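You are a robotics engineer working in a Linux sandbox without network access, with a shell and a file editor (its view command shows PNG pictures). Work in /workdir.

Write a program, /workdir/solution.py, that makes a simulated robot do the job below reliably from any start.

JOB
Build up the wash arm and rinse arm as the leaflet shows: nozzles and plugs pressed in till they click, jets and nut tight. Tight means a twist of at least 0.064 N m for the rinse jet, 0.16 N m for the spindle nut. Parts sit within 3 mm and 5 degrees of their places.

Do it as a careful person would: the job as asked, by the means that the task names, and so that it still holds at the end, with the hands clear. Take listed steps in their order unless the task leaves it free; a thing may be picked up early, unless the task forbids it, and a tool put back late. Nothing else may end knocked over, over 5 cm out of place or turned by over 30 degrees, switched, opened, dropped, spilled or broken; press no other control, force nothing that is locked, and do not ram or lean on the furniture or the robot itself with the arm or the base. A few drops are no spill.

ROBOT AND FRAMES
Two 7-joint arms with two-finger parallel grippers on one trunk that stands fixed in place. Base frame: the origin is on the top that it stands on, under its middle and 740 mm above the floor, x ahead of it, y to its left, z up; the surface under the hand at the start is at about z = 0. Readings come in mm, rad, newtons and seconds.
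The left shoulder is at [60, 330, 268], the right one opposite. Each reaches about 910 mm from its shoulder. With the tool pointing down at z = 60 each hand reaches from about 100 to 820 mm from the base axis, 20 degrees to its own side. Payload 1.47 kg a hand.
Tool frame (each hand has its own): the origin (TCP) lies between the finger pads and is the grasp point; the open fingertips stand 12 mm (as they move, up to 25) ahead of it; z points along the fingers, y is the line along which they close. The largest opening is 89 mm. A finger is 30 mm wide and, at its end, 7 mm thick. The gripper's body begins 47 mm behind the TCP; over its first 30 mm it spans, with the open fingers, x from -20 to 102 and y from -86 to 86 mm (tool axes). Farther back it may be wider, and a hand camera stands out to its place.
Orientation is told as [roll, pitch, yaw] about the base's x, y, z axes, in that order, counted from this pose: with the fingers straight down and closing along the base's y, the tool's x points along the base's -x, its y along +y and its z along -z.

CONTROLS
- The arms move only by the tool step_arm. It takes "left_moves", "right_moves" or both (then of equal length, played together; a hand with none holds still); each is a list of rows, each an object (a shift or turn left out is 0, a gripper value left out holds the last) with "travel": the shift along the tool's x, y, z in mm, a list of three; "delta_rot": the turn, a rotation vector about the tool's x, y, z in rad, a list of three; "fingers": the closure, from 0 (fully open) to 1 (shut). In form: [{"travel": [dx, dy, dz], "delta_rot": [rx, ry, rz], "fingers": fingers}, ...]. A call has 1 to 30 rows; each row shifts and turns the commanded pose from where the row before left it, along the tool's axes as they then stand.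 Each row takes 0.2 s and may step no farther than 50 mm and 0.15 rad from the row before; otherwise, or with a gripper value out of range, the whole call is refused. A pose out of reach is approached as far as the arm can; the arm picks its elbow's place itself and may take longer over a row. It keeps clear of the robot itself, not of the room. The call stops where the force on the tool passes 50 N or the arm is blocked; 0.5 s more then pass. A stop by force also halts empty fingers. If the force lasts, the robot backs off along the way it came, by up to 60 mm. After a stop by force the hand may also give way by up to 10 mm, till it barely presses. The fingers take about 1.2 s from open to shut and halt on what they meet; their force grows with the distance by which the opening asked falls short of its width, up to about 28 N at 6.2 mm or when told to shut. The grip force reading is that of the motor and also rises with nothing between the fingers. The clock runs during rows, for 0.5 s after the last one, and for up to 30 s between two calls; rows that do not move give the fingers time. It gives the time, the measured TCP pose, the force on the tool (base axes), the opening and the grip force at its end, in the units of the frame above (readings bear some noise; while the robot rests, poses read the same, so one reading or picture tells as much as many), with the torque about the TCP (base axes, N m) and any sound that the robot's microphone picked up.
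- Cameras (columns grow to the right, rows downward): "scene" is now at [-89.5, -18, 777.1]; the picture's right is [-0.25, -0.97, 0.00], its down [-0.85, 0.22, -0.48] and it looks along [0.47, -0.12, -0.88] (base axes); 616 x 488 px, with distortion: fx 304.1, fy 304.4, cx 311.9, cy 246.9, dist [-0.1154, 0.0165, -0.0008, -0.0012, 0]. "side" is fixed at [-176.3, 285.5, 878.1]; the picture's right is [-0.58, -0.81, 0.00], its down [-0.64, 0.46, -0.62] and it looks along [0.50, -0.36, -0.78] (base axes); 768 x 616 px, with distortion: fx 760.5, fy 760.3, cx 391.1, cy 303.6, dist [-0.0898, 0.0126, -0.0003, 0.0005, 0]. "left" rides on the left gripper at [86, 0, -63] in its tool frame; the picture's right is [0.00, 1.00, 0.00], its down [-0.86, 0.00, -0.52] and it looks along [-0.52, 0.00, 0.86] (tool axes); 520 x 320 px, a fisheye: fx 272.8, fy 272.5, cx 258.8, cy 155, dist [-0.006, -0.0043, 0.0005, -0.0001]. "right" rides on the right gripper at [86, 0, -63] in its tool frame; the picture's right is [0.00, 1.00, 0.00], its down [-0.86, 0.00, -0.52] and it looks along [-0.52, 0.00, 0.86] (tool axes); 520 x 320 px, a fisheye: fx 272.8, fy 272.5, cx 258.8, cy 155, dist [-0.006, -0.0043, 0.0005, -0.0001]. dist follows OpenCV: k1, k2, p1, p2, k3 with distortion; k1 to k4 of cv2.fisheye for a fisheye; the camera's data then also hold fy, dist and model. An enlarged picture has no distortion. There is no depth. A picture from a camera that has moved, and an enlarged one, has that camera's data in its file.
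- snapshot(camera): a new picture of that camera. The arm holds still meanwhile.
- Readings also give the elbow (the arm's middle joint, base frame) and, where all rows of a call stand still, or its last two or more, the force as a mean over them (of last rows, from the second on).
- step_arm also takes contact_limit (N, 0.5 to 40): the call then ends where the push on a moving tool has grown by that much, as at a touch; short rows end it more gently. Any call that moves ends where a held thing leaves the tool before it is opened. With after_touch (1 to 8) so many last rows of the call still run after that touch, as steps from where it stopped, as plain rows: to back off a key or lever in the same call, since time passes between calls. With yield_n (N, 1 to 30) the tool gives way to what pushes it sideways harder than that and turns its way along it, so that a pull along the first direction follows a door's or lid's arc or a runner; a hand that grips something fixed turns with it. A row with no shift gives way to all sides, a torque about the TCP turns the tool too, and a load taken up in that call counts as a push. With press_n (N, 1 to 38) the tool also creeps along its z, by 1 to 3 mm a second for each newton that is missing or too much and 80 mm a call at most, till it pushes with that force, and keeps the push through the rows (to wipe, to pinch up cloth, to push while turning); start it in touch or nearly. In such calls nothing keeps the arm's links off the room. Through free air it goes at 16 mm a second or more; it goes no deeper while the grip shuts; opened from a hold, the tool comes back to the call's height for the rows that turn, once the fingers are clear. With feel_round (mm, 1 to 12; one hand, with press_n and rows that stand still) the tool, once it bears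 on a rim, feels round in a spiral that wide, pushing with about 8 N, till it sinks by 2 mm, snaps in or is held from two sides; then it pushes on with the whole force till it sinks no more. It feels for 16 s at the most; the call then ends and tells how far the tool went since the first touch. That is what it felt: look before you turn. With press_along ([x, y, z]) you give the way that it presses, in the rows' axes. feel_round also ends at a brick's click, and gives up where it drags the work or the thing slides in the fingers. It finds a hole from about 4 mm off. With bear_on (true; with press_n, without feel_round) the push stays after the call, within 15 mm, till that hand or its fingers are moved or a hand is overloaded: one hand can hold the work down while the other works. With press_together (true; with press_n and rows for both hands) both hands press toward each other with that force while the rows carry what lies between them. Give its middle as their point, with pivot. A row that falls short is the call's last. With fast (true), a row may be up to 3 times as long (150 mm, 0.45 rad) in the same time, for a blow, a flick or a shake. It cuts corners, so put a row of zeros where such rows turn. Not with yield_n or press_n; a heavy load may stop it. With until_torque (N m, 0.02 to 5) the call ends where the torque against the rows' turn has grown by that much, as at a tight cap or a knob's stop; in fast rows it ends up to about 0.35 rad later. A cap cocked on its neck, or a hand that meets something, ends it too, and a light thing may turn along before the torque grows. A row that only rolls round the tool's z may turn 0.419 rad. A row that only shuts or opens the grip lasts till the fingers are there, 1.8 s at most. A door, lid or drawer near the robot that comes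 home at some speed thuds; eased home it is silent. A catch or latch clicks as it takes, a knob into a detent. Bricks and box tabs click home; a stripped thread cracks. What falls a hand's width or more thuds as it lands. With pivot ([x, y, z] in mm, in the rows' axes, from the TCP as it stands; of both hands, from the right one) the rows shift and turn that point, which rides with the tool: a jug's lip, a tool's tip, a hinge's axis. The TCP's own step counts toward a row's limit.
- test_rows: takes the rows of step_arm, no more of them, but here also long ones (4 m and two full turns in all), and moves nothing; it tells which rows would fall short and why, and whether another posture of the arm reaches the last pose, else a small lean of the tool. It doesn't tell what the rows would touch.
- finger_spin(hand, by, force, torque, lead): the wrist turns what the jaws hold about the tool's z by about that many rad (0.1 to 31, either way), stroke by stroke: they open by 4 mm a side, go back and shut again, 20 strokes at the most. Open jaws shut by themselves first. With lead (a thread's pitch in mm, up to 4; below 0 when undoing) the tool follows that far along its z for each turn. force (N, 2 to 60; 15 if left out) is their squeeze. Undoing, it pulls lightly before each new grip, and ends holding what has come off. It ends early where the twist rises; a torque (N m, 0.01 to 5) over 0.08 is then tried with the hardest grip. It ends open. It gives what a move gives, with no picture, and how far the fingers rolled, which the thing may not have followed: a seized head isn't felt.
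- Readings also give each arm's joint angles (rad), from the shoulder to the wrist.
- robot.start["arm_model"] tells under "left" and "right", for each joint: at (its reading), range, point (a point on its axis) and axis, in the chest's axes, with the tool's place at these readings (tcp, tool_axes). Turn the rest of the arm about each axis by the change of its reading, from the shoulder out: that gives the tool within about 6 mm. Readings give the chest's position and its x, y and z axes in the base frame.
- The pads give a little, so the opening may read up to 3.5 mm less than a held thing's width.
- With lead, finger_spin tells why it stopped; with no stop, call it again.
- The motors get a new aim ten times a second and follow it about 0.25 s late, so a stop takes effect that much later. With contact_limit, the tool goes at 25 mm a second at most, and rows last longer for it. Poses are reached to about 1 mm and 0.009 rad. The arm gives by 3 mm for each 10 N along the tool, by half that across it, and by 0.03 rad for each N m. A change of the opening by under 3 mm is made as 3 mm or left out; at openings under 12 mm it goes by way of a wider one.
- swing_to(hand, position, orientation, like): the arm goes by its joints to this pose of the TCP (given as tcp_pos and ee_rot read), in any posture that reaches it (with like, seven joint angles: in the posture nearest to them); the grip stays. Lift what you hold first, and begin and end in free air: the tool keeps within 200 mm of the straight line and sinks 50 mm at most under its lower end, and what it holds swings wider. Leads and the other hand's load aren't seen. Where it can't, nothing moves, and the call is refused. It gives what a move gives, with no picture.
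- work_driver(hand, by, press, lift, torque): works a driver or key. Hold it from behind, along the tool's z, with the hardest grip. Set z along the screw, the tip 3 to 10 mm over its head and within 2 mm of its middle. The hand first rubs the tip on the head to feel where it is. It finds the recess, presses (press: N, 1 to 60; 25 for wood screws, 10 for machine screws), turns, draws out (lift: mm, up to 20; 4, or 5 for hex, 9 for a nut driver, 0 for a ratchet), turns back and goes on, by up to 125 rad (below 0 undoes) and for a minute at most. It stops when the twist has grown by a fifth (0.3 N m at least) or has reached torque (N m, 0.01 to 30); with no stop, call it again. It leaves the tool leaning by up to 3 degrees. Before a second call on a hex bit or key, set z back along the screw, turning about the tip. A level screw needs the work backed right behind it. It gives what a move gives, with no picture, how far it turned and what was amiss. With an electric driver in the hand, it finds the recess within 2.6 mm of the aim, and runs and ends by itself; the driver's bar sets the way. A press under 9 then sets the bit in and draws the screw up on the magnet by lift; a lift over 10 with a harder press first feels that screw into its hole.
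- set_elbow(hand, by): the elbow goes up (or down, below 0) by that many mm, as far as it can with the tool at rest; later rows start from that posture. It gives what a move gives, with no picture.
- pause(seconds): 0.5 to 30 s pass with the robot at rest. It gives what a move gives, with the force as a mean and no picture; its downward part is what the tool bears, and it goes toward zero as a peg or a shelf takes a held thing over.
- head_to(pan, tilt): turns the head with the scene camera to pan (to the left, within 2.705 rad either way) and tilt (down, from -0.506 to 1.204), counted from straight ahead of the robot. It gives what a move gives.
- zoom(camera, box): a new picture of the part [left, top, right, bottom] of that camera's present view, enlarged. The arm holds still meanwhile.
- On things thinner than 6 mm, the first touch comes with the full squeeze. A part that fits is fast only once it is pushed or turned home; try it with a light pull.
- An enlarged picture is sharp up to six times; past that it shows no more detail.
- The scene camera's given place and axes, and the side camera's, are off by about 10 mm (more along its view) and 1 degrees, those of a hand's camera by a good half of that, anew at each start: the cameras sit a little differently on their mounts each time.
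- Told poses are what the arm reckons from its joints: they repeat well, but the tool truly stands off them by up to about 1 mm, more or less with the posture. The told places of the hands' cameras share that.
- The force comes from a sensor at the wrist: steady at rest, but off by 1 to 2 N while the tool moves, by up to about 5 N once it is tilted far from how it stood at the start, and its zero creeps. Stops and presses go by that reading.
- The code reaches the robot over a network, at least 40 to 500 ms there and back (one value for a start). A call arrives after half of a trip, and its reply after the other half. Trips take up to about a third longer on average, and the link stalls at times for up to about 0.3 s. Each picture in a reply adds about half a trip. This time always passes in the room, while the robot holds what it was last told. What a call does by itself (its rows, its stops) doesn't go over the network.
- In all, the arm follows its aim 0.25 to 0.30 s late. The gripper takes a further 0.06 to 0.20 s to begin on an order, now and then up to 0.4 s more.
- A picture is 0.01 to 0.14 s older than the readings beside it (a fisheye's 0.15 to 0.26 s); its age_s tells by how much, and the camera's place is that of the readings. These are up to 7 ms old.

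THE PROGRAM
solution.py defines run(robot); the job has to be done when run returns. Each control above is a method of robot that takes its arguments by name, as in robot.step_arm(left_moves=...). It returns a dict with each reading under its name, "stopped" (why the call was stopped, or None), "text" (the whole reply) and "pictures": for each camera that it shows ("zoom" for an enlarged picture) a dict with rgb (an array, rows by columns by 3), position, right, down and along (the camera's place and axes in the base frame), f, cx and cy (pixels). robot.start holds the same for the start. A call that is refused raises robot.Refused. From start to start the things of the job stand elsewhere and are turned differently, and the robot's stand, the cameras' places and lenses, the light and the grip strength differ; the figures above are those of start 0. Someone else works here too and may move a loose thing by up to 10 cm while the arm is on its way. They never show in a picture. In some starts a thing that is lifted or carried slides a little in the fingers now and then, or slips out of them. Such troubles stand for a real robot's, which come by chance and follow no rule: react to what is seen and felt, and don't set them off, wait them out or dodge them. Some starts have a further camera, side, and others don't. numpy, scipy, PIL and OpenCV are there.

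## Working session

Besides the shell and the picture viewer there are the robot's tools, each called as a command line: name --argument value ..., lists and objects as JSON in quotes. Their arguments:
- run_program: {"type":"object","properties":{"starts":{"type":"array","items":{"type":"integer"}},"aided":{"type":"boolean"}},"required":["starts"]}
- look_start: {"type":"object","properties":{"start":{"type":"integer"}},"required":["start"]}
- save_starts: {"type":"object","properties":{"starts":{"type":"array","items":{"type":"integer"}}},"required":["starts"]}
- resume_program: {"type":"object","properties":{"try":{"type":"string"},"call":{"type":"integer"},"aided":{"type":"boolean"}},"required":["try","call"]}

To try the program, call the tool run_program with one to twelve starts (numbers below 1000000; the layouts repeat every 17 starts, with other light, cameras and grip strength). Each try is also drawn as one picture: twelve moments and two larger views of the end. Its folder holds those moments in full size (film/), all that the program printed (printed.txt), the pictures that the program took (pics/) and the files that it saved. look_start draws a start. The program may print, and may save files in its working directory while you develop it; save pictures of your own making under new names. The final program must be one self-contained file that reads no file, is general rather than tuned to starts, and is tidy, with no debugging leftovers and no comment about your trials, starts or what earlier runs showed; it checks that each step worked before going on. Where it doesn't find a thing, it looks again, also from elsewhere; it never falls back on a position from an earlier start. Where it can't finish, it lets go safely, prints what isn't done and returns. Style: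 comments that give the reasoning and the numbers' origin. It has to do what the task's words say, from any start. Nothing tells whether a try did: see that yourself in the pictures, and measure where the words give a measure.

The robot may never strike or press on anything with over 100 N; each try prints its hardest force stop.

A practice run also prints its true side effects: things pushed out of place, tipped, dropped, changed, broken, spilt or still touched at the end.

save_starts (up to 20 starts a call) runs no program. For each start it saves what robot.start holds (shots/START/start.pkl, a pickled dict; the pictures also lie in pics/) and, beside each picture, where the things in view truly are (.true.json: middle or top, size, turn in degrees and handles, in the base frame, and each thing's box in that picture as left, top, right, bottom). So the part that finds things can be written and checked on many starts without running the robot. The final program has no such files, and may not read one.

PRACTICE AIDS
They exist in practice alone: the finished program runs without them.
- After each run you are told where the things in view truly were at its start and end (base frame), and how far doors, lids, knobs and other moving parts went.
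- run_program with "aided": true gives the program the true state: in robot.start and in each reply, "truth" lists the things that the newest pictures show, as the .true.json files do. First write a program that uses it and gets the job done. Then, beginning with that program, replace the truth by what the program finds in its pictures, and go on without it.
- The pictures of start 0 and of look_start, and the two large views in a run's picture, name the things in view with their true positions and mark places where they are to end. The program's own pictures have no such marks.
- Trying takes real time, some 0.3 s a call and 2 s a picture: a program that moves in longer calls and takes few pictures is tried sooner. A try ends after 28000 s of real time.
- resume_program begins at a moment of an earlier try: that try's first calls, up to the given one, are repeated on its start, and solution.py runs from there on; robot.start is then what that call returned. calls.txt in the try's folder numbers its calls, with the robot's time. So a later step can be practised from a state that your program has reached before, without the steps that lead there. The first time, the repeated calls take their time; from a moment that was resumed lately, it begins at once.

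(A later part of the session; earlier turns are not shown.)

```bash
cd /workdir; cat src/35_parts.py src/60_looking.py
```

```text
# ---------------------------------------------------------------- the parts

def ramp(value, low, high):
    return np.clip((value - low) / (high - low), 0, 1)


def ratio(rgb, a, b):
    """The log ratio of two channels: it hardly changes between light and shade. The 8 calms the grain in the dark."""
    return np.log((rgb[..., a] + 8) / (rgb[..., b] + 8))


# How like a colour each pixel is, from 0 to 1, in pictures balanced so that the racks' white is 200.
def bluish(rgb):        # the mat
    return ramp(ratio(rgb, 2, 0), 0.25, 0.6)


def not_bluish(rgb):
    return 1 - bluish(rgb)


def blue(rgb):          # blue over green is 0.4 for the mat and 0.7 for a nozzle
    return ramp(ratio(rgb, 2, 1), 0.47, 0.62)


def red(rgb):           # red over green is 0.2 to 0.4 for yellow and brass, 0.7 for orange and 1.3 for red; less in glare
    return ramp(ratio(rgb, 0, 1), 0.25, 0.55) * ramp(ratio(rgb, 1, 2), 0.6, 0.35)


def orange(rgb):
    return ramp(ratio(rgb, 0, 1), 0.3, 0.55) * ramp(ratio(rgb, 1, 2), 0.15, 0.4)


def golden(rgb):        # brass turns olive where it mirrors the mat
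    return ramp(np.abs(ratio(rgb, 0, 1) - 0.1), 0.52, 0.4) * ramp(ratio(rgb, 1, 2), 0.1, 0.45) * ramp(ratio(rgb, 0, 2), -0.1, 0.2)


def green(rgb):
    return ramp(ratio(rgb, 1, 0), 0.25, 0.55) * ramp(ratio(rgb, 1, 2), 0.0, 0.2)


def black(rgb):
    return ramp(rgb.max(-1), 85, 45) * ramp(np.abs(ratio(rgb, 2, 0)), 0.55, 0.3)


def white(rgb):
    return ramp(rgb.min(-1), 110, 150)


def lathe(profile, at=(0, 0, 0), count=36):
    """Points on a body of revolution, from pairs of radius and height."""
    angles = np.linspace(0, 2 * np.pi, count, endpoint=False)
    return np.concatenate([np.c_[r * np.cos(angles), r * np.sin(angles), np.full(count, h)] for r, h in profile]) + at


def slab(quarter, *heights):
    """Points on a prism, from a quarter of its outline."""
    return np.array([[i * x, j * y, h] for x, y in quarter for i in (1, -1) for j in (1, -1) for h in heights], float)


def end_face(body, side):
    return body[side * body[:, 2] > (side * body[:, 2]).max() - 0.1]


class Feature:
    """Edges to look for: the outline of convex bodies, less what lies behind `front`. `signal` tells the colour
    inside it. With `facing` (+1 or -1) it is a face that shows only from that end of the part."""

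    def __init__(self, bodies, signal=None, spacing=1.0, facing=0, front=()):
        self.bodies, self.signal, self.spacing, self.facing, self.front = list(bodies), signal, spacing, facing, list(front)


class Kind:
    """One kind of part. Its frame has z up along its axis when it is fitted, and the origin in the middle of the
    band that the fingers take it by. Heights are given from its lower end. `bodies` are convex, the main one first."""

    def __init__(self, name, count, colour, band, width, bodies, bore=0.0):
        self.name, self.count, self.colour, self.width, self.bore = name, count, colour, width, bore
        self.middle, self.band = np.mean(band), (band[1] - band[0]) / 2
        self.bodies = [(body if isinstance(body, np.ndarray) else lathe(body)) - UP * self.middle for body in bodies]
        self.points = np.concatenate(self.bodies)
        self.top, self.radius = self.points[:, 2].max(), norm(self.points).max()
        self.solids = [cylinder(norm(b[:, :2]).max(), b[:, 2].min(), b[:, 2].max()) for b in self.bodies]
        self.balls = np.array([[0, 0, 0, self.radius]])
        # How far along z the middle of its outline lies.
        self.bulk = np.average([s.pose.p[2] for s in self.solids], weights=[s.half[0] * s.half[2] for s in self.solids])
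        self.bands = [(0.0, self.band, width)]      # where it can be gripped: the middle along z, half the length, the width
        self.features = [Feature(self.bodies, colour)]
        for side in (1, -1):
            ends = [(side * body[:, 2]).max() for body in self.bodies]
            beyond = [body for body, end in zip(self.bodies, ends) if end > ends[0]]
            self.features += [Feature([end_face(self.bodies[0], side)], facing=side, front=beyond)]
            self.features += [Feature([end_face(body, side)], facing=side) for body in beyond]
            if bore:
                self.features += [Feature([lathe([(bore / 2, side * (max(ends) - 0.8))])], facing=side)]


class Bar(Kind):
    """A spray arm: a bar along x with holes, and a hub. Its polished sides mirror what is round them, so only the
    edges of its top faces are looked for."""

    def __init__(self, name, quarter, bar, hub, bore, holes):
        super().__init__(name, 1, None, (0, hub[1]), hub[0], [slab(quarter, *bar), [(hub[0] / 2, 0), (hub[0] / 2, hub[1])]], bore)
        self.face, self.half_widths = bar[1] - self.middle, np.array(quarter, float)
        self.rims = {side * x: lathe([(size / 2, self.face)], [side * x, 0, 0]) for x, size in holes for side in (1, -1)}
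        self.solids[0] = Solid(self.bodies[0].min(0), self.bodies[0].max(0))
        self.balls = np.array([[x, 0, 0, hub[0] / 2] for x in np.linspace(-0.92, 0.92, 15) * quarter[-1][0]])
        self.features = [Feature([end_face(self.bodies[0], 1)], spacing=4, front=self.bodies[1:]),
                         Feature(self.rims.values(), spacing=1.5), Feature([end_face(self.bodies[1], 1)], spacing=2),
                         Feature([lathe([(bore / 2, self.top - 0.8)])], spacing=1.5)]


def washer(name, colour, outer, bore, height):
    return Kind(name, 1, colour, (0, height), outer, [[(outer / 2, 0), (outer / 2, height)]], bore)


# All sizes in mm, measured in enlarged pictures of calibrated cameras and by gripping.
SEAL = washer("seal ring", green, 54, 35, 8)
THRUST = washer("thrust washer", white, 46, 13, 8)
SPACER = washer("spacer sleeve", golden, 28, 13, 16)
TOP_WASHER = washer("top washer", orange, 32, 13, 8)
BUSH = Kind("bearing bush", 1, black, (22, 31), 38, [[(19, 22.3), (19, 30.7)], [(9, 0), (10, 1), (10, 22.3)]], 13)
NOZZLE = Kind("wash nozzle", 6, blue, (10, 21.5), 20.8, [[(10.4, 10), (10.4, 21.5), (6, 26)], [(3.6, 0), (5.1, 1.5), (5.1, 10)]])
PLUG = Kind("end plug", 2, red, (10.5, 25), 25, [[(12.1, 10.5), (12.1, 24.6), (10.7, 26)], [(5.5, 0), (7, 1.5), (7, 10.5)]])
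JET = Kind("rinse jet", 4, golden, (8.5, 19.5), 21,
           [[(10.4, 8.5), (10.4, 19), (9, 20.5)], [(3, 0), (4, 2.5), (4, 8.5)], [(4.8, 20.5), (4, 25)]])
NUT = Kind("spindle nut", 1, black, (12.5, 25), 35.7, [[(17.8, 12.5), (17.8, 25)], [(11.5, 0), (11.5, 12.5)]])
for stemmed in (BUSH, NOZZLE, PLUG, JET, NUT):      # the second body is the stem
    stemmed.bands.append((stemmed.solids[1].pose.p[2], stemmed.solids[1].half[2] - 1, 2 * stemmed.solids[1].half[0]))
LOBES = [(12.1, 7), (17.4, 1.9)]        # the nut's knob is a star: three bars with pointed ends and a chamfered top
STAR = [np.r_[slab(LOBES, -6, 5.6), slab(0.95 * np.array(LOBES), 6.4)] @ about_z(k * np.pi / 3) for k in range(3)]
NUT.features = [Feature(STAR, black)] + [Feature([end_face(b, side) for b in STAR], facing=side) for side in (1, -1)]
WASH_ARM = Bar("wash arm", [(0, 24), (185, 17.6), (192, 15), (197.5, 9), (199.5, 0)], (0, 20), (58, 26), 21,
               [(60, 11), (100, 11), (140, 11), (180, 14.6)])
RINSE_ARM = Bar("rinse arm", [(0, 11.2), (145.5, 9.6), (150.5, 8), (153.5, 4.5), (154.5, 0)], (3, 15), (42, 18), 13,
                [(70, 9), (135, 9)])
ARMS = (WASH_ARM, RINSE_ARM)
SMALL_KINDS = (SEAL, THRUST, SPACER, TOP_WASHER, BUSH, NOZZLE, PLUG, JET, NUT)

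# The manifold's origin is on the table under its axis, so its heights are those of the base frame.
MANIFOLD = Kind("manifold", 1, None, (0, 0), 140, [
    [(69.4, 8), (69.4, 19.3)], [(34.4, 28.8), (30, 39)], [(16.5, 39), (16.5, 46), (15, 47.5)], [(6, 48), (6, 132.4)],
    [(4, 132.4), (4, 145.5), (3.2, 146.4)]])
MANIFOLD.solids += [cylinder(62.5, 19, 25), cylinder(48, 19, 29)]       # the bolts' heads, and the foot's slope
MANIFOLD.features = [Feature([lathe([(69.4, 19.3)], count=90)], spacing=3, front=MANIFOLD.bodies[1:]),
                     Feature([lathe([(5.4, 24.1)], 57 * toward(np.pi / 4 + k * np.pi / 2)) for k in range(4)], spacing=2,
                             front=MANIFOLD.bodies[1:]),
                     Feature([lathe([(30, 39.2)], count=60)], spacing=2, front=MANIFOLD.bodies[2:]),
                     Feature(MANIFOLD.bodies[3:], spacing=1.5)]


class Part:
    """A part where it was last seen or put. `close` tells that a hand's camera has measured it there."""

    def __init__(self, kind, pose, share=1.0, close=False):
        self.kind, self.pose, self.share, self.close = kind, pose, share, close
        self.carried = []       # the parts that are fitted to it

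    def move(self, pose):
        for part in self.carried:
            part.move(pose * self.pose.inverse() * part.pose)
        self.pose = pose

    def blend(self, pose):
        """Goes halfway to a new finding, where that is no surer than the earlier ones."""
        self.move(Pose((self.pose.p + pose.p) / 2, turn(turn_of(pose.R @ self.pose.R.T) / 2) @ self.pose.R))

    def heights(self):
        z = self.pose(self.kind.points)[:, 2]
        return z.min(), z.max()

    def bounds(self):
        """Solids that surely hold the part. From the head alone, it isn't sure which way a turned part lies."""
        if self.close or self.kind in ARMS or len(self.kind.bodies) == 1:
            return [solid.grown(1 if self.close else 4) for solid in self.solids()]
        low, high = self.heights()
        return [cylinder(self.kind.radius + 3, low - 4, high + 5, Pose(level(self.pose.p)))]

    def bodies(self):
        return [self.pose(body) for body in self.kind.bodies]

    def solids(self):
        return [solid.moved(self.pose) for solid in self.kind.solids]

    def tilt(self):
        return np.degrees(angle_between(self.pose.z, UP))

    def __repr__(self):  #DEV
        return f"{self.kind.name.split()[-1] if self.kind in (NOZZLE, PLUG, JET, NUT, BUSH) else self.kind.name.split()[0]}{np.round(self.pose.p, 1)} t{self.tilt():.0f} a{np.degrees(heading(self.pose.z if self.tilt() > 30 and self.tilt() < 150 else self.pose.x)):.0f} s{self.share:.2f}{'' if self.close else '?'}"  #DEV


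# ---------------------------------------------------------------- looking

def corners(solid):
    return solid.pose(np.array(list(np.ndindex(2, 2, 2))) * 2 * solid.half - solid.half)


def view_pose(target, axes, distance, aside=24.0):
    """The tool pose from which the hand's camera has a target at some distance, `aside` degrees off the fingers' direction."""
    sight = axes @ [-np.sin(np.radians(aside)), 0, np.cos(np.radians(aside))]
    return Pose(target - distance * sight - axes @ CAMERA_AT, axes)


class Eyes:
    """Takes pictures, and calibrates the cameras on the bench."""

    def __init__(self, rig):
        self.rig, self.bench = rig, None
        self.cameras = {name: Camera(name, rig.robot.start["pictures"][name]) for name in ("scene",) + HANDS}
        self.seat = {hand: rig.pose(hand).inverse() * told_pose(rig.robot.start["pictures"][hand]) for hand in HANDS}
        self.head = None

    def told(self, name):
        return self.head if name == "scene" else self.rig.pose(name) * self.seat[name]

    def zoom(self, name, box):
        camera = self.cameras[name]
        data = self.rig.call("zoom", camera=name, box=[int(v) for v in box])["pictures"]["zoom"]
        rgb = cv2.GaussianBlur(data["rgb"].astype(np.float32), (0, 0), 0.9) / camera.white.astype(np.float32)
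        picture = Picture(rgb, told_pose(data) * camera.mount, data["f"], [data["cx"], data["cy"]])
        picture.hidden = picture.cover(self.robot_bodies(name), 4)
        return picture

    def robot_bodies(self, name):
        """The robot's own parts that may come into a camera's view, each as a set of points."""
        bodies = [corners(MAST[0].grown(3))] if name == "scene" else []
        for hand in HANDS:
            solids = finger_solids(self.rig.opening(hand)) + ([] if hand == name else BODY_SOLIDS)
            bodies += [self.rig.pose(hand)(corners(solid)) for solid in solids]
            if hand != name:
                bodies += [centre + radius * BALL for centre, radius in zip(*arm_balls(hand, self.rig.joints(hand), NO_BALLS))]
        return bodies

    def shoot(self, name, target, radius):
        """An enlarged picture of what lies within `radius` of a point."""
        camera = self.cameras[name]
        seen = (self.told(name) * camera.mount).local(target)
        middle, half = camera.pixels(seen)[0], camera.matrix[0, 0] * np.arctan(radius / norm(seen))
        half = min(half, min(camera.size) / 2 - 1)
        middle = np.clip(middle, half, np.array(camera.size) - half)
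        if name in HANDS:
            self.rig.rest(name, 1)      # a hand's picture is up to 0.26 s old
        return self.zoom(name, np.r_[middle - half, middle + half])

    def view(self, hand, target, radius, distance, slant, solids, unlike=None):
        """A hand's picture of a place, from the nearest pose whose line of sight is free of the solids, slants from
        the vertical by so many degrees (from, to), and differs by 30 degrees from that of the picture `unlike`."""
        now = self.rig.pose(hand)
        poses = [view_pose(target, aim(yaw, pitch), distance, aside) for yaw in range(0, 360, 30)
                 for pitch in (0, -20, -40, -60, 15) for aside in (14, 28, 42) if slant[0] <= abs(pitch + aside) <= slant[1]]
        for pose in sorted(poses, key=lambda p: norm(p.p - now.p) + 120 * norm(turn_of(now.R.T @ p.R)) + 250 * (1 + p.z[2])):
            sight = unit(pose(CAMERA_AT) - target)
            if unlike and angle_between(sight, unlike.pose.p - target) < np.radians(30):
                continue
            if not apart(target + np.arange(25, distance, 6)[:, None] * sight, solids, 12):
                continue
            try:
                self.rig.go(hand, pose)
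            except NoWay:
                continue
            return self.shoot(hand, target, radius)
        raise NoWay(f"the {hand} camera has no view of this place")

    def panorama(self):
        """The whole work place from the head, out of six enlarged pictures."""
        camera, pictures = self.cameras["scene"], []
        for x in (-135, 110):
            for y in (-410, 0, 410):
                patch = self.bench(corners(Solid([x - 135, y - 215, 0], [x + 135, y + 215, 30])))
                uv = camera.pixels((self.head * camera.mount).local(patch))
                pictures.append(self.zoom("scene", np.r_[np.maximum(uv.min(0), 0), np.minimum(uv.max(0), camera.size)]))
        return overhead(pictures, *self.bounds(), 1.4)

    def bounds(self):
        return self.bench.p + [-280, -630, 0], self.bench.p + [260, 620, 0]

    def find_bench(self):
        """Finds the blue mat; the head camera's told place is good for about 25 mm on the table."""
        self.rig.call("head_to", pan=0.0, tilt=1.1)
        self.rig.call("pause", seconds=0.5)
        self.head = told_pose(self.rig.call("snapshot", camera="scene")["pictures"]["scene"])
        picture = self.zoom("scene", [0, 0, *self.cameras["scene"].size])
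        picture.hidden[:] = 0
        mat = find_rectangle(picture, bluish, 2 * MAT.half[:2], MAT_TOP, [380, 0], 260, np.radians(np.arange(-30, 31)))
        self.set_bench(Pose(level(mat.p), mat.R), margin=25)

    def set_bench(self, bench, margin=0.0):
        self.bench = bench
        self.rig.room = MAST + [solid.moved(bench).grown(margin) for solid in SURROUNDINGS]

    def rack_edges(self, picture, side):
        rack = RACKS[side].moved(self.bench)
        found = find_rectangle(picture, not_bluish, 2 * rack.half[:2], RACK_TOP, rack.pose.p, 45, [heading(rack.pose.x)])
        start = Pose(level(found.p - self.bench.R @ RACKS[side].pose.p), self.bench.R)
        middle = Pose(RACKS[side].pose.p)
        return fit([(picture, picture.hidden)], [Feature([middle.local(corners(RACKS[side]))], not_bluish, 3)], start * middle,
                   stiffness(10, 0.03), (8, 4, 2, 1.2, 0.8))

    def calibrate_hand(self, hand):
        """The rack on the hand's side is seen with the wrist turned several ways and from two heights. Only the
        camera's true seat and the rack's true place make all these views agree."""
        camera, rack = self.cameras[hand], RACKS[hand].moved(self.bench)
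        size, views = rack.half[0], []
        for yaw, pitch, distance in ((0, 0, 290), (-70, 0, 200), (-130, -10, 260), (-20, -22, 220), (60, 0, 260), (120, 0, 200)):
            try:
                self.rig.go(hand, view_pose(rack.pose.p, aim(yaw * MIRROR[hand], pitch), distance + size - 60, 28))
            except NoWay:
                continue
            picture = self.shoot(hand, rack.pose.p, size * 1.45 + (15 if views else 35))
            seen, share, (edges,) = self.rack_edges(picture, hand)
            if share > 0.5:
                views.append((picture, edges))
                rack = Solid(-rack.half, rack.half, Pose([*seen.p[:2], rack.pose.p[2]], rack.pose.R))
        if len(views) < 3:
            raise Trouble(f"the {hand} camera doesn't find its rack")

        def placed(x):
            return Pose(rack.pose.p + [x[6], x[7], 0], about_z(x[8] / 100) @ rack.pose.R)

        def misses(x):
            change = Pose(x[:3], turn(x[3:6] / 100))
            return np.concatenate([e.weights * e.misses(p.pose * change.inverse() * p.pose.inverse() * placed(x))
                                   for p, e in views] + [0.03 * x[:6]])

        x = least_squares(misses, np.zeros(9), loss="soft_l1", f_scale=0.3).x
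        x = least_squares(misses, x, loss="cauchy", f_scale=0.2).x
        camera.mount = camera.mount * Pose(x[:3], turn(x[3:6] / 100))
        camera.white = camera.white * np.median([self.white_of(p, placed(x), rack.half) for p, _ in views], 0)
        print(hand, x, np.median(np.abs(misses(x))), len(views), camera.white)  #DEV
        return placed(x).p

    @staticmethod
    def white_of(picture, pose, half):
        """The colour of a rack's top, scaled so that it comes out as 200 in each channel."""
        points = pose(np.random.default_rng(0).uniform(-0.8, 0.8, (1, 200, 3)) * [half[0], half[1], 0] + [0, 0, half[2]])
        return np.median(picture.sample(picture.rgb, picture.project(points))[0], 0) / 200

    def calibrate(self):
        places = {hand: self.calibrate_hand(hand) for hand in HANDS}
        for hand in HANDS:
            self.rig.park(hand)
        plan = {hand: RACKS[hand].pose.p for hand in HANDS}
        axes = about_z(heading(places["left"] - places["right"]) - heading(plan["left"] - plan["right"]))
        self.set_bench(Pose(level(np.mean([places[hand] - axes @ plan[hand] for hand in HANDS], 0)), axes))
        print('bench', self.bench.p, heading(self.bench.x), norm(places["left"] - places["right"]) - norm(plan["left"] - plan["right"]))  #DEV

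        camera, picture = self.cameras["scene"], self.panorama()
        features = [Feature([corners(MAT)], bluish, 8)] + [Feature([corners(rack)], not_bluish, 3) for rack in RACKS.values()]
        yaws, fits = np.radians(range(-4, 5)) + heading(axes[:, 0]), []
        for height in range(-45, 46, 15):       # the camera is most off along its view, which changes the mat's size
            mat = find_rectangle(picture, bluish, 2 * MAT.half[:2], MAT_TOP + height, self.bench.p, 60, yaws)
            fits.append(fit([(picture, picture.hidden)], features, mat + -MAT_TOP * UP, stiffness(15, 0.03), (12, 8, 4, 2, 1.5, 1.5)))
        seen, share, _ = max(fits, key=lambda entry: entry[1])
        camera.mount = self.head.inverse() * self.bench * seen.inverse() * self.head
        camera.white = self.white_of(picture, seen * RACKS["left"].pose, RACKS["left"].half)
        print('head', camera.mount.p, turn_of(camera.mount.R) * 100, share, camera.white)  #DEV
```

```bash
cd /workdir; cat src/50_vision.py; cat dev/trace.py dev/ck.py dev/tr.sh dev/t.sh dev/sub.py
```

```text
# ---------------------------------------------------------------- pictures

class Camera:
    """A camera's lens, and what calibration adds: its true seat on the mount and the colour of its white."""

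    def __init__(self, name, data):
        self.name, self.size = name, data["rgb"].shape[1::-1]
        self.matrix = np.array([[data["f"], 0, data["cx"]], [0, data["fy"], data["cy"]], [0, 0, 1]])
        self.distortion, self.fisheye = np.array(data["dist"], float), data["model"] == "fisheye"
        self.mount, self.white = Pose([0, 0, 0]), np.ones(3)

    def pixels(self, points):
        """Where points, given in the camera's frame, fall in its plain (distorted) view."""
        project = cv2.fisheye.projectPoints if self.fisheye else cv2.projectPoints
        return project(points.reshape(-1, 1, 3), np.zeros(3), np.zeros(3), self.matrix, self.distortion)[0].reshape(-1, 2)


def told_pose(data):
    u, _, vt = np.linalg.svd(np.stack([data["right"], data["down"], data["along"]], 1))
    return Pose(data["position"], u @ vt)


class Picture:
    """A picture without distortion. `hidden` marks the pixels that the robot itself covers."""

    def __init__(self, rgb, pose, f, centre):
        self.rgb, self.pose, self.f, self.centre = rgb, pose, f, np.array(centre, float)
        self.hidden = np.zeros(rgb.shape[:2], np.uint8)

    def project(self, points):
        c = self.pose.local(points)
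        return self.f * c[..., :2] / np.maximum(c[..., 2:], 1.0) + self.centre

    def rays(self, uv):
        return np.concatenate([(uv - self.centre) / self.f, np.ones(np.shape(uv)[:-1] + (1,))], -1) @ self.pose.R.T

    def hit(self, uv, z):
        """Where the lines of sight meet the level z."""
        rays = self.rays(np.asarray(uv, float))
        return self.pose.p + rays * (z - self.pose.p[2]) / rays[..., 2:]

    def scale(self, point):
        """Pixels per mm at a point."""
        return self.f / max(self.pose.local(point)[2], 1.0)

    @staticmethod
    def sample(image, uv, outside=0):
        uv = uv.astype(np.float32)
        return cv2.remap(image, uv[..., 0], uv[..., 1], cv2.INTER_LINEAR, borderValue=outside)

    def cover(self, bodies, margin):
        """`hidden`, and with it the pixels of convex bodies (each a set of points), widened by so many pixels."""
        mask = self.hidden.copy()
        for points in bodies:
            points = points[self.pose.local(points)[:, 2] > 8]
            if len(points) > 2:
                hull = cv2.convexHull(self.project(points).clip(-8000, 8000).astype(np.int32))
                cv2.fillConvexPoly(mask, hull, 255)
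                cv2.polylines(mask, [hull], True, 255, 1 + 2 * int(margin))
        return mask

    def shows(self, uv, mask):
        return self.sample(mask, uv[None], 255)[0] == 0 if len(uv) else np.zeros(0, bool)


def overhead(pictures, low, high, scale):
    """Joins pictures taken from one place into one that looks straight down from there, so that things on the
    table have the same size all over it: `scale` pixels per mm, between the corners low and high."""
    eye = pictures[0].pose.p
    whole = Picture(np.zeros((int((high[0] - low[0]) * scale), int((high[1] - low[1]) * scale), 3), np.float32),
                    Pose(eye, [[0, -1, 0], [-1, 0, 0], [0, 0, -1]]), eye[2] * scale,
                    [(high[1] - eye[1]) * scale, (high[0] - eye[0]) * scale])
    table = whole.hit(np.moveaxis(np.indices(whole.hidden.shape)[::-1], 0, -1), 0.0)
    best = np.zeros(whole.hidden.shape)
    for picture in pictures:
        uv = picture.project(table)
        depth = np.minimum(uv, np.array(picture.hidden.shape[::-1]) - 1 - uv).min(-1)
        chosen = (depth > best) & (picture.sample(picture.hidden, uv) == 0)
        whole.rgb[chosen], best[chosen] = picture.sample(picture.rgb, uv)[chosen], depth[chosen]
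    whole.hidden[best == 0] = 255
    return whole


def find_rectangle(picture, signal, size, z, middle, span, yaws):
    """The pose of the level rectangle, within `span` of a place, that holds most of a signal and has least of it round."""
    step, best = 2.0, (-np.inf, None)
    along = np.arange(-span - max(size) / 2 - 20, span + max(size) / 2 + 20, step)
    grid = np.stack(np.meshgrid(along, along, [0], indexing="ij"), -1)[:, :, 0]
    inner, outer = [tuple(2 * int((s + extra) / step / 2) + 1 for s in size[::-1]) for extra in (0, 30)]
    for yaw in yaws:
        frame = Pose([middle[0], middle[1], z], about_z(yaw))
        uv = picture.project(frame(grid))
        value = (signal(picture.sample(picture.rgb, uv)) - 0.5) * (picture.sample(picture.hidden, uv, 255) == 0)
        score = 2 * cv2.boxFilter(value, -1, inner, normalize=False) - cv2.boxFilter(value, -1, outer, normalize=False)
        score[np.abs(grid).max(-1) > span] = -np.inf
        if score.max() > best[0]:
            best = score.max(), Pose(frame(grid.reshape(-1, 3)[score.argmax()]), frame.R)
    return best[1]


# ---------------------------------------------------------------- fitting outlines

def outline(picture, feature, pose, spacing):
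    """Points on a feature's outline, `spacing` pixels apart, and their outward normals in the picture."""
    hulls = []
    for body in feature.bodies + feature.front:
        points = pose(body)
        uv = picture.project(points)
        order = cv2.convexHull(uv.astype(np.float32), returnPoints=False).ravel()
        sides = uv[np.r_[order[1:], order[0]]] - uv[order]
        hulls.append((points[order], uv[order], unit(sides[:, ::-1] * [1, -1]), norm(sides)))
    found, normals = [], []
    for i, (corners, _, outward, lengths) in enumerate(hulls[:len(feature.bodies)]):
        ends = np.cumsum(lengths)
        along = np.arange(spacing / 2, min(ends[-1], 8000), spacing)
        k = np.searchsorted(ends, along)
        points = corners[k] + (1 - (ends[k] - along) / lengths[k])[:, None] * (corners[(k + 1) % len(corners)] - corners[k])
        uv, free = picture.project(points), np.ones(len(k), bool)
        for _, other, other_outward, _ in hulls[:i] + hulls[i + 1:]:
            free &= (uv @ other_outward.T - (other * other_outward).sum(1)).max(1) > 1.5
        found.append(points[free])
        normals.append(outward[k][free])
    return np.concatenate(found), np.concatenate(normals)


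def both_sides(profiles):
    """The means over the three pixels before and the three after each place along profiles."""
    sums = np.cumsum(profiles, 1) / 3
    return sums[:, 4:-6] - sums[:, 1:-9], sums[:, 8:-2] - sums[:, 5:-5]


def find_edges(picture, signal, uv, normals, reach):
    """Looks along each normal, `reach` pixels either way, for the sharpest step: shadows and mirror images on the
    table are blurred. A step that leaves the signal's colour is preferred, but glare can wash any colour out.
    The edge is put at the middle of the change, as blur doesn't shift that. Gives the places and the steps."""
    along = np.arange(-reach - 5, reach + 6)
    colours = picture.sample(picture.rgb, uv[:, None] + along[:, None] * normals[:, None])
    inner, outer = both_sides(np.sqrt(colours))
    drop = np.sqrt(norm(inner - outer) / 5)
    if signal:
        inner, outer = both_sides(signal(colours))
        drop = drop * (0.8 + 0.6 * (inner - outer))
    best = (drop * (1 - 0.3 * (along[5:-5] / reach) ** 2)).argmax(1)
    rows, near = np.arange(len(uv))[:, None], best[:, None] + np.arange(2, 9)
    change = ((colours[rows, near + 1] - colours[rows, near - 1]) ** 2).sum(-1) ** 1.5 + 1e-6
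    return uv + ((change * along[near]).sum(1) / change.sum(1))[:, None] * normals, drop[rows[:, 0], best]


class Edges:
    """Edges found in a picture for points of a model. Each edge and the camera span a plane that its point has to lie in."""

    def __init__(self, picture, mask, pose, features, reach, floor):
        self.eye, scale = picture.pose.p, picture.scale(pose.p)
        points, planes, drops = [np.zeros((0, 3))], [np.zeros((0, 3))], [np.zeros(0)]
        end_on = unit(self.eye - pose.p) @ pose.z
        for feature in features:
            if feature.facing and feature.facing * end_on < 0.2:
                continue
            found, normals = outline(picture, feature, pose, max(feature.spacing * scale, 2.5))
            uv = picture.project(found)
            shown = picture.shows(uv + 4 * normals, mask) & picture.shows(uv - 4 * normals, mask) & (found[:, 2] > floor)
            if shown.any():
                uv, drop = find_edges(picture, feature.signal, uv[shown], normals[shown], max(2, int(reach * scale)))
                points.append(pose.local(found[shown]))
                planes.append(unit(np.cross(picture.rays(uv), picture.rays(uv + normals[shown, ::-1] * [-1, 1]))))
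                drops.append(drop)
        self.points, self.planes = np.concatenate(points), np.concatenate(planes)
        self.weights = ramp(np.concatenate(drops), 0.25, 0.5)

    def misses(self, pose):
        return ((pose(self.points) - self.eye) * self.planes).sum(1)


def stiffness(shift, twist, axes=np.eye(3)):
    """How firmly a pose is known, from its likely errors along (mm) and about (rad) three axes."""
    spread = np.r_[np.broadcast_to(shift, 3), np.broadcast_to(twist, 3)]
    both = np.kron(np.eye(2), axes)
    return both @ np.diag(spread ** -2.0) @ both.T


def upright(shift, twist):
    """The firmness of a thing that stands at a known height, and can only slide and turn."""
    return stiffness([shift, shift, 0.01], [0.001, 0.001, twist])


def fit(views, features, start, firmness, reaches=(5, 2.5, 1.2, 0.8), floor=-np.inf):
    """Moves a model from `start` till its outlines lie on the edges in the views (pairs of picture and mask).
    What lies under the level `floor` is hidden. Gives the pose, the share of the outline that has an edge on it, and the edges."""
    pose = start
    for reach in reaches:
        edges = [Edges(picture, mask, pose, features, reach, floor) for picture, mask in views]
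        planes, weights = np.concatenate([e.planes for e in edges]), np.concatenate([e.weights for e in edges])
        if len(weights) < 8:
            return start, 0.0, edges
        noise = max(0.15, reach / 4)
        for _ in range(4):
            misses = np.concatenate([e.misses(pose) for e in edges])
            slopes = np.c_[planes, np.cross(np.concatenate([e.points for e in edges]) @ pose.R.T, planes)]
            # Neighbouring edges err together, so that about six of them tell as much as a single one would.
            weighted = slopes.T * weights / (noise ** 2 + misses ** 2) / 6
            off = np.r_[pose.p - start.p, turn_of(pose.R @ start.R.T)]
            step = -np.linalg.solve(weighted @ slopes + firmness, weighted @ misses + firmness @ off)
            pose = Pose(pose.p + step[:3], turn(step[3:]) @ pose.R)
    misses = np.concatenate([e.misses(pose) for e in edges])
    return pose, float(np.mean(weights / (1 + (misses / (0.3 + 0.3 * reaches[-1])) ** 4))), edges


def fit_widely(views, features, start, firmness, reaches, floor=-np.inf):
    """Like `fit`, without the edges. Shiny steel has false edges near the true ones, so where the fit is poor
    it is begun again from poses that are drawn as widely as the firmness allows."""
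    pose, share, _ = fit(views, features, start, firmness, reaches, floor)
    if share < 0.6:
        draws = np.random.default_rng(0).multivariate_normal(np.zeros(6), 2 * np.linalg.inv(firmness), 50)
        fits = [fit(views, features, Pose(start.p + d[:3], turn(d[3:]) @ start.R), firmness, reaches, floor) for d in draws]
        best = max(fits, key=lambda entry: entry[1])
        if best[1] > max(0.55, share + 0.1):
            return best[:2]
    return pose, share


# ---------------------------------------------------------------- recognising parts

def peaks(score, least, apart):
    """The pixels where a score is highest within a distance, the highest first."""
    rows, columns = np.nonzero((score > least) & (score == ndimage.maximum_filter(score, 1 + 2 * int(apart * 0.7))))
    kept = []
    for k in np.argsort(-score[rows, columns]):
        uv = np.array([columns[k], rows[k]], float)
        if all(norm(uv - other) > apart for other in kept):
            kept.append(uv)
    return kept


def blobs(flat, kind):
    """Lines of sight to the patches of a kind's colour and size in an overhead picture."""
    radius = min(kind.width / 2, 25) * flat.f / (flat.pose.p[2] - 20)
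    reach = int(radius * 1.5) + 1
    distance = np.hypot(*np.mgrid[-reach:reach + 1, -reach:reach + 1]) / radius
    inside = ramp(distance, 1.05, 0.8) * (distance > 0.9 * kind.bore / kind.width)
    around = (distance > 1.15) & (distance < 1.5)
    template = (inside / inside.sum() - 0.6 * around / around.sum()).astype(np.float32)
    rgb = flat.rgb
    if kind.colour is black:        # against its own background, as the table is dark in places and glares in others
        background = cv2.medianBlur(rgb.max(-1).clip(0, 255).astype(np.uint8), 4 * int(radius) + 1)
        rgb = rgb * (105 / np.clip(background, 60, 150).astype(np.float32))[..., None]
    score = cv2.filter2D(kind.colour(rgb) * (flat.hidden == 0), -1, template, borderType=cv2.BORDER_CONSTANT)
    return peaks(score, 0.36, 1.3 * radius)


def search_outline(flat, kind, z, yaws):
    """The likeliest level poses of a steel part, whose origin lies at about the height z, by matching the
    directions of its edges all over an overhead picture. Directions are doubled, so that the sign doesn't count."""
    shade = np.sqrt(flat.rgb)
    field = ((cv2.Sobel(shade, -1, 1, 0) + 1j * cv2.Sobel(shade, -1, 0, 1)) ** 2).sum(-1)
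    field *= ramp(np.sqrt(np.abs(field)), 1, 5) / (np.abs(field) + 1e-6) * (cv2.dilate(flat.hidden, np.ones((5, 5))) == 0)
    size = [fft.next_fast_len(n + 120) for n in field.shape]
    spectrum = fft.fft2(ndimage.gaussian_filter(field, 1.0).astype(np.complex64), size)
    face, found = kind.bodies[0][:, 2].max(), []
    for yaw in yaws:
        template, pose = np.zeros(size, np.complex64), Pose(flat.hit([0, 0], z + face), about_z(yaw))
        for feature in kind.features[:2]:
            points, normals = outline(flat, Feature(body * [1, 1, 0] for body in feature.bodies), pose, 1.0)
            u, v = flat.project(points).round().astype(int).T
            template[v, u] = (normals @ [1, 1j]) ** 2
        score = fft.ifft2(spectrum * fft.fft2(template).conj()).real[:field.shape[0], :field.shape[1]]
        v, u = np.unravel_index(score.argmax(), score.shape)
        found.append((score[v, u] / np.abs(template).sum(), Pose(flat.hit([u, v], z + face) - face * UP, pose.R)))
    return [pose for _, pose in sorted(found, key=lambda entry: -entry[0])[:5]]


def rest_on(kind, axes, place, floor):
    """The pose in which a part with these axes touches the level `floor`."""
    return Pose([place[0], place[1], floor - (kind.points @ axes[2]).min()], axes)


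def lying_tilt(kind):
    """A part lies on the side of its head; only the bush tips on to its stem, by atan(9 / 22)."""
    return np.radians(68 if kind is BUSH else 90)


def attitudes(kind):
    """The ways in which a part may lie."""
    upright = [about_z(k * np.pi / 9) for k in range(3 if kind is NUT else 1)]
    if len(kind.bodies) == 1:
        return upright + [about_z(k * np.pi / 4) @ about_y(np.pi / 2) for k in range(4 if kind is SPACER else 0)]
    return (upright + [about_y(np.pi) @ axes for axes in upright]
            + [about_z(k * np.pi / 6) @ about_y(lying_tilt(kind)) for k in range(12)])


def coloured(picture, mask, part):
    """How far a part's outline is filled with its colour: 0.7 or more for a real one, little for a fit to stray edges."""
    uv = picture.project(np.concatenate([0.7 * body + 0.3 * body.mean(0) for body in part.bodies()]))
    uv = uv[picture.shows(uv, mask)]
    return part.kind.colour(picture.sample(picture.rgb, uv[None])).mean() if len(uv) else 0.0


def recognise(views, kind, sight, floors):
    """The best fit of a kind of part on a line of sight (a picture and a pixel). It is first tried in each way that it
    can rest on one of the levels `floors`. It is then let free, as it may lean on something."""
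    def refit(part, height, tilt, reaches):
        spin = 0.25 if kind is NUT or abs(part.pose.z[2]) < 0.9 else tilt
        in_socket = SOCKET_FLOOR in floors and part.pose.z[2] > 0.99 and abs(part.pose.p[2] - kind.middle - SOCKET_FLOOR) < 1.5
        return Part(kind, *fit(views, kind.features, part.pose, stiffness([4, 4, height], [tilt, tilt, spin]), reaches,
                               RACK_TOP if in_socket else -np.inf)[:2], close)

    def best(parts, count=1):
        return sorted(parts, key=lambda part: -part.share)[:count]

    def rested(offsets):
        for axes in attitudes(kind):
            for floor in floors:
                if floor != SOCKET_FLOOR or (axes[2, 2] > 0.99 and kind in (NOZZLE, PLUG, JET)):
                    middle = sight[0].hit(sight[1], rest_on(kind, axes, np.zeros(2), floor)(kind.bulk * UP)[2])
                    for offset in offsets:
                        yield refit(Part(kind, Pose(middle - kind.bulk * axes[:, 2] + offset, axes)), 0.05, 0.002,
                                    (0.25 * kind.width, 0.13 * kind.width, 1.5))

    close = len(views) > 1
    resting = list(rested([0]))
    if kind.colour is black and best(resting)[0].share < 0.65:      # its shadow may have drawn the line of sight aside
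        resting += rested([0.22 * kind.width * toward(k * np.pi / 3) for k in range(6)])
    # The arm's own reckoning is off by up to 1 mm, so the height is not held quite fast.
    fine = (1.5, 1, 0.8, 0.8) if close else (2, 1.5, 1.5)
    part = best(refit(part, 0.12, 0.002, fine) for part in best(resting, 3))[0]
    if part.share > (0.9 if close else 0.7):
        return part
    leaning = best(refit(part, 3 if close else 1, 0.2, (5, 4, 3) + fine) for part in best(resting, 4))[0]
    return leaning if leaning.share > part.share + 0.25 * (1.05 - part.share) else part


# ---- development tracing (not part of the final program)
import pickle, time, traceback
np.set_printoptions(precision=2, suppress=True, linewidth=170)
Picture.index = -1
LOG = []; MOVES = []; OUT = open('trace.txt', 'w'); CALLS = [0]; T0 = time.time()
def say(*a): print(f'[{CALLS[0]}]', *a, file=OUT, flush=True)
_call = Rig.call
def _traced(s, control, **a):
    CALLS[0] += 1; q0 = {h: s.joints(h) for h in HANDS}
    try: r = _call(s, control, **a)
    except s.robot.Refused as e: say('   REFUSED', control, str(e)[:150]); raise
    MOVES.append((CALLS[0], control, a, {k: v for k, v in r.items() if k not in ('pictures', 'text')}, r['text'] if r.get('stopped') or 'press_n' in a else ''))
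    if r.get('stopped') and 'as was asked' not in r['stopped']: say('   STOP', control, r['stopped'][:110])
    if control == 'swing_to':
        off = np.abs(s.joints(a['hand']) - a['like']).max()
        if off > 0.3 or r.get('stopped'): say('   swing off', a['hand'], q0[a['hand']], '->', np.array(a['like']), 'got', s.joints(a['hand']))
    for l in r['text'].split('\n'):
        if l.startswith('heard'): say('   >>', l)
    return r
Rig.call = _traced
_zoom = Eyes.zoom
def _zoomed(s, name, box):
    p = _zoom(s, name, box)
    LOG.append(dict(call=CALLS[0], name=name, pose=(p.pose.p, p.pose.R), f=p.f, centre=p.centre, white=s.cameras[name].white, hidden=cv2.imencode('.png', p.hidden)[1],
                    tool={h: (s.rig.pose(h).p, s.rig.pose(h).R, s.rig.opening(h)) for h in HANDS}, bench=None if s.bench is None else (s.bench.p, s.bench.R)))
    LOG[-1]['truth'] = MOVES[-1][3].get('truth')
    p.index = len(LOG) - 1
    return p
Eyes.zoom = _zoomed
def save_log(): pickle.dump(LOG, open('log.pkl', 'wb')); pickle.dump(MOVES, open('moves.pkl', 'wb'))

import pickle, io
def _names(): return {id(v): k for k, v in globals().items() if isinstance(v, (type, Kind, Solid)) and not k.startswith('_') and k.isidentifier() and (isinstance(v, type) and v.__module__ == Pose.__module__ or k.isupper())}
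def ckpt(job, name):
    names = _names()
    class P(pickle.Pickler):
        def persistent_id(s, o): return 'robot' if o is job.rig.robot else names.get(id(o))
    state = job.rig.state; job.rig.state = {k: v for k, v in state.items() if k not in ('pictures', 'truth', 'arm_model')}
    with open(f'ck_{name}.pkl', 'wb') as f: P(f).dump(job)
    job.rig.state = state
def unpack(data, robot):
    class U(pickle.Unpickler):
        def persistent_load(s, k): return robot if k == 'robot' else globals()[k]
    return U(io.BytesIO(data)).load()
#!/bin/bash
# dev/tr.sh run [from-call [to-call]]
awk -v a=${2:-0} -v b=${3:-99999} '/^\[[0-9]+\]/{n=substr($1,2,length($1)-2)+0} n>=a && n<=b' /workdir/runs/$1/trace.txt | grep -v '^  File\|^    \|Traceback\|^$\|as was asked' | sed -E 's/ +/ /g; s/\[ /[/g; s/ \]/]/g' | cut -c1-${W:-200}
t () 
{ 
    n=$(grep "TROUBLE" runs/$1/trace.txt | sed -n "$2p" | sed -E 's/\[([0-9]+)\].*/\1/');
    W=${W:-170} dev/tr.sh $1 $((n-$3)) $((n+$4));
    echo
}
def sub(f,a,b,n=1):
    f='/workdir/src/'+f if not f.startswith('/') else f
    import glob; f=glob.glob(f+'*')[0] if not f.endswith('.py') else f
    s=open(f).read(); assert s.count(a)>=1,(f,a[:60]); assert n==0 or s.count(a)==1,('many',f,a[:60]); open(f,'w').write(s.replace(a,b))
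```

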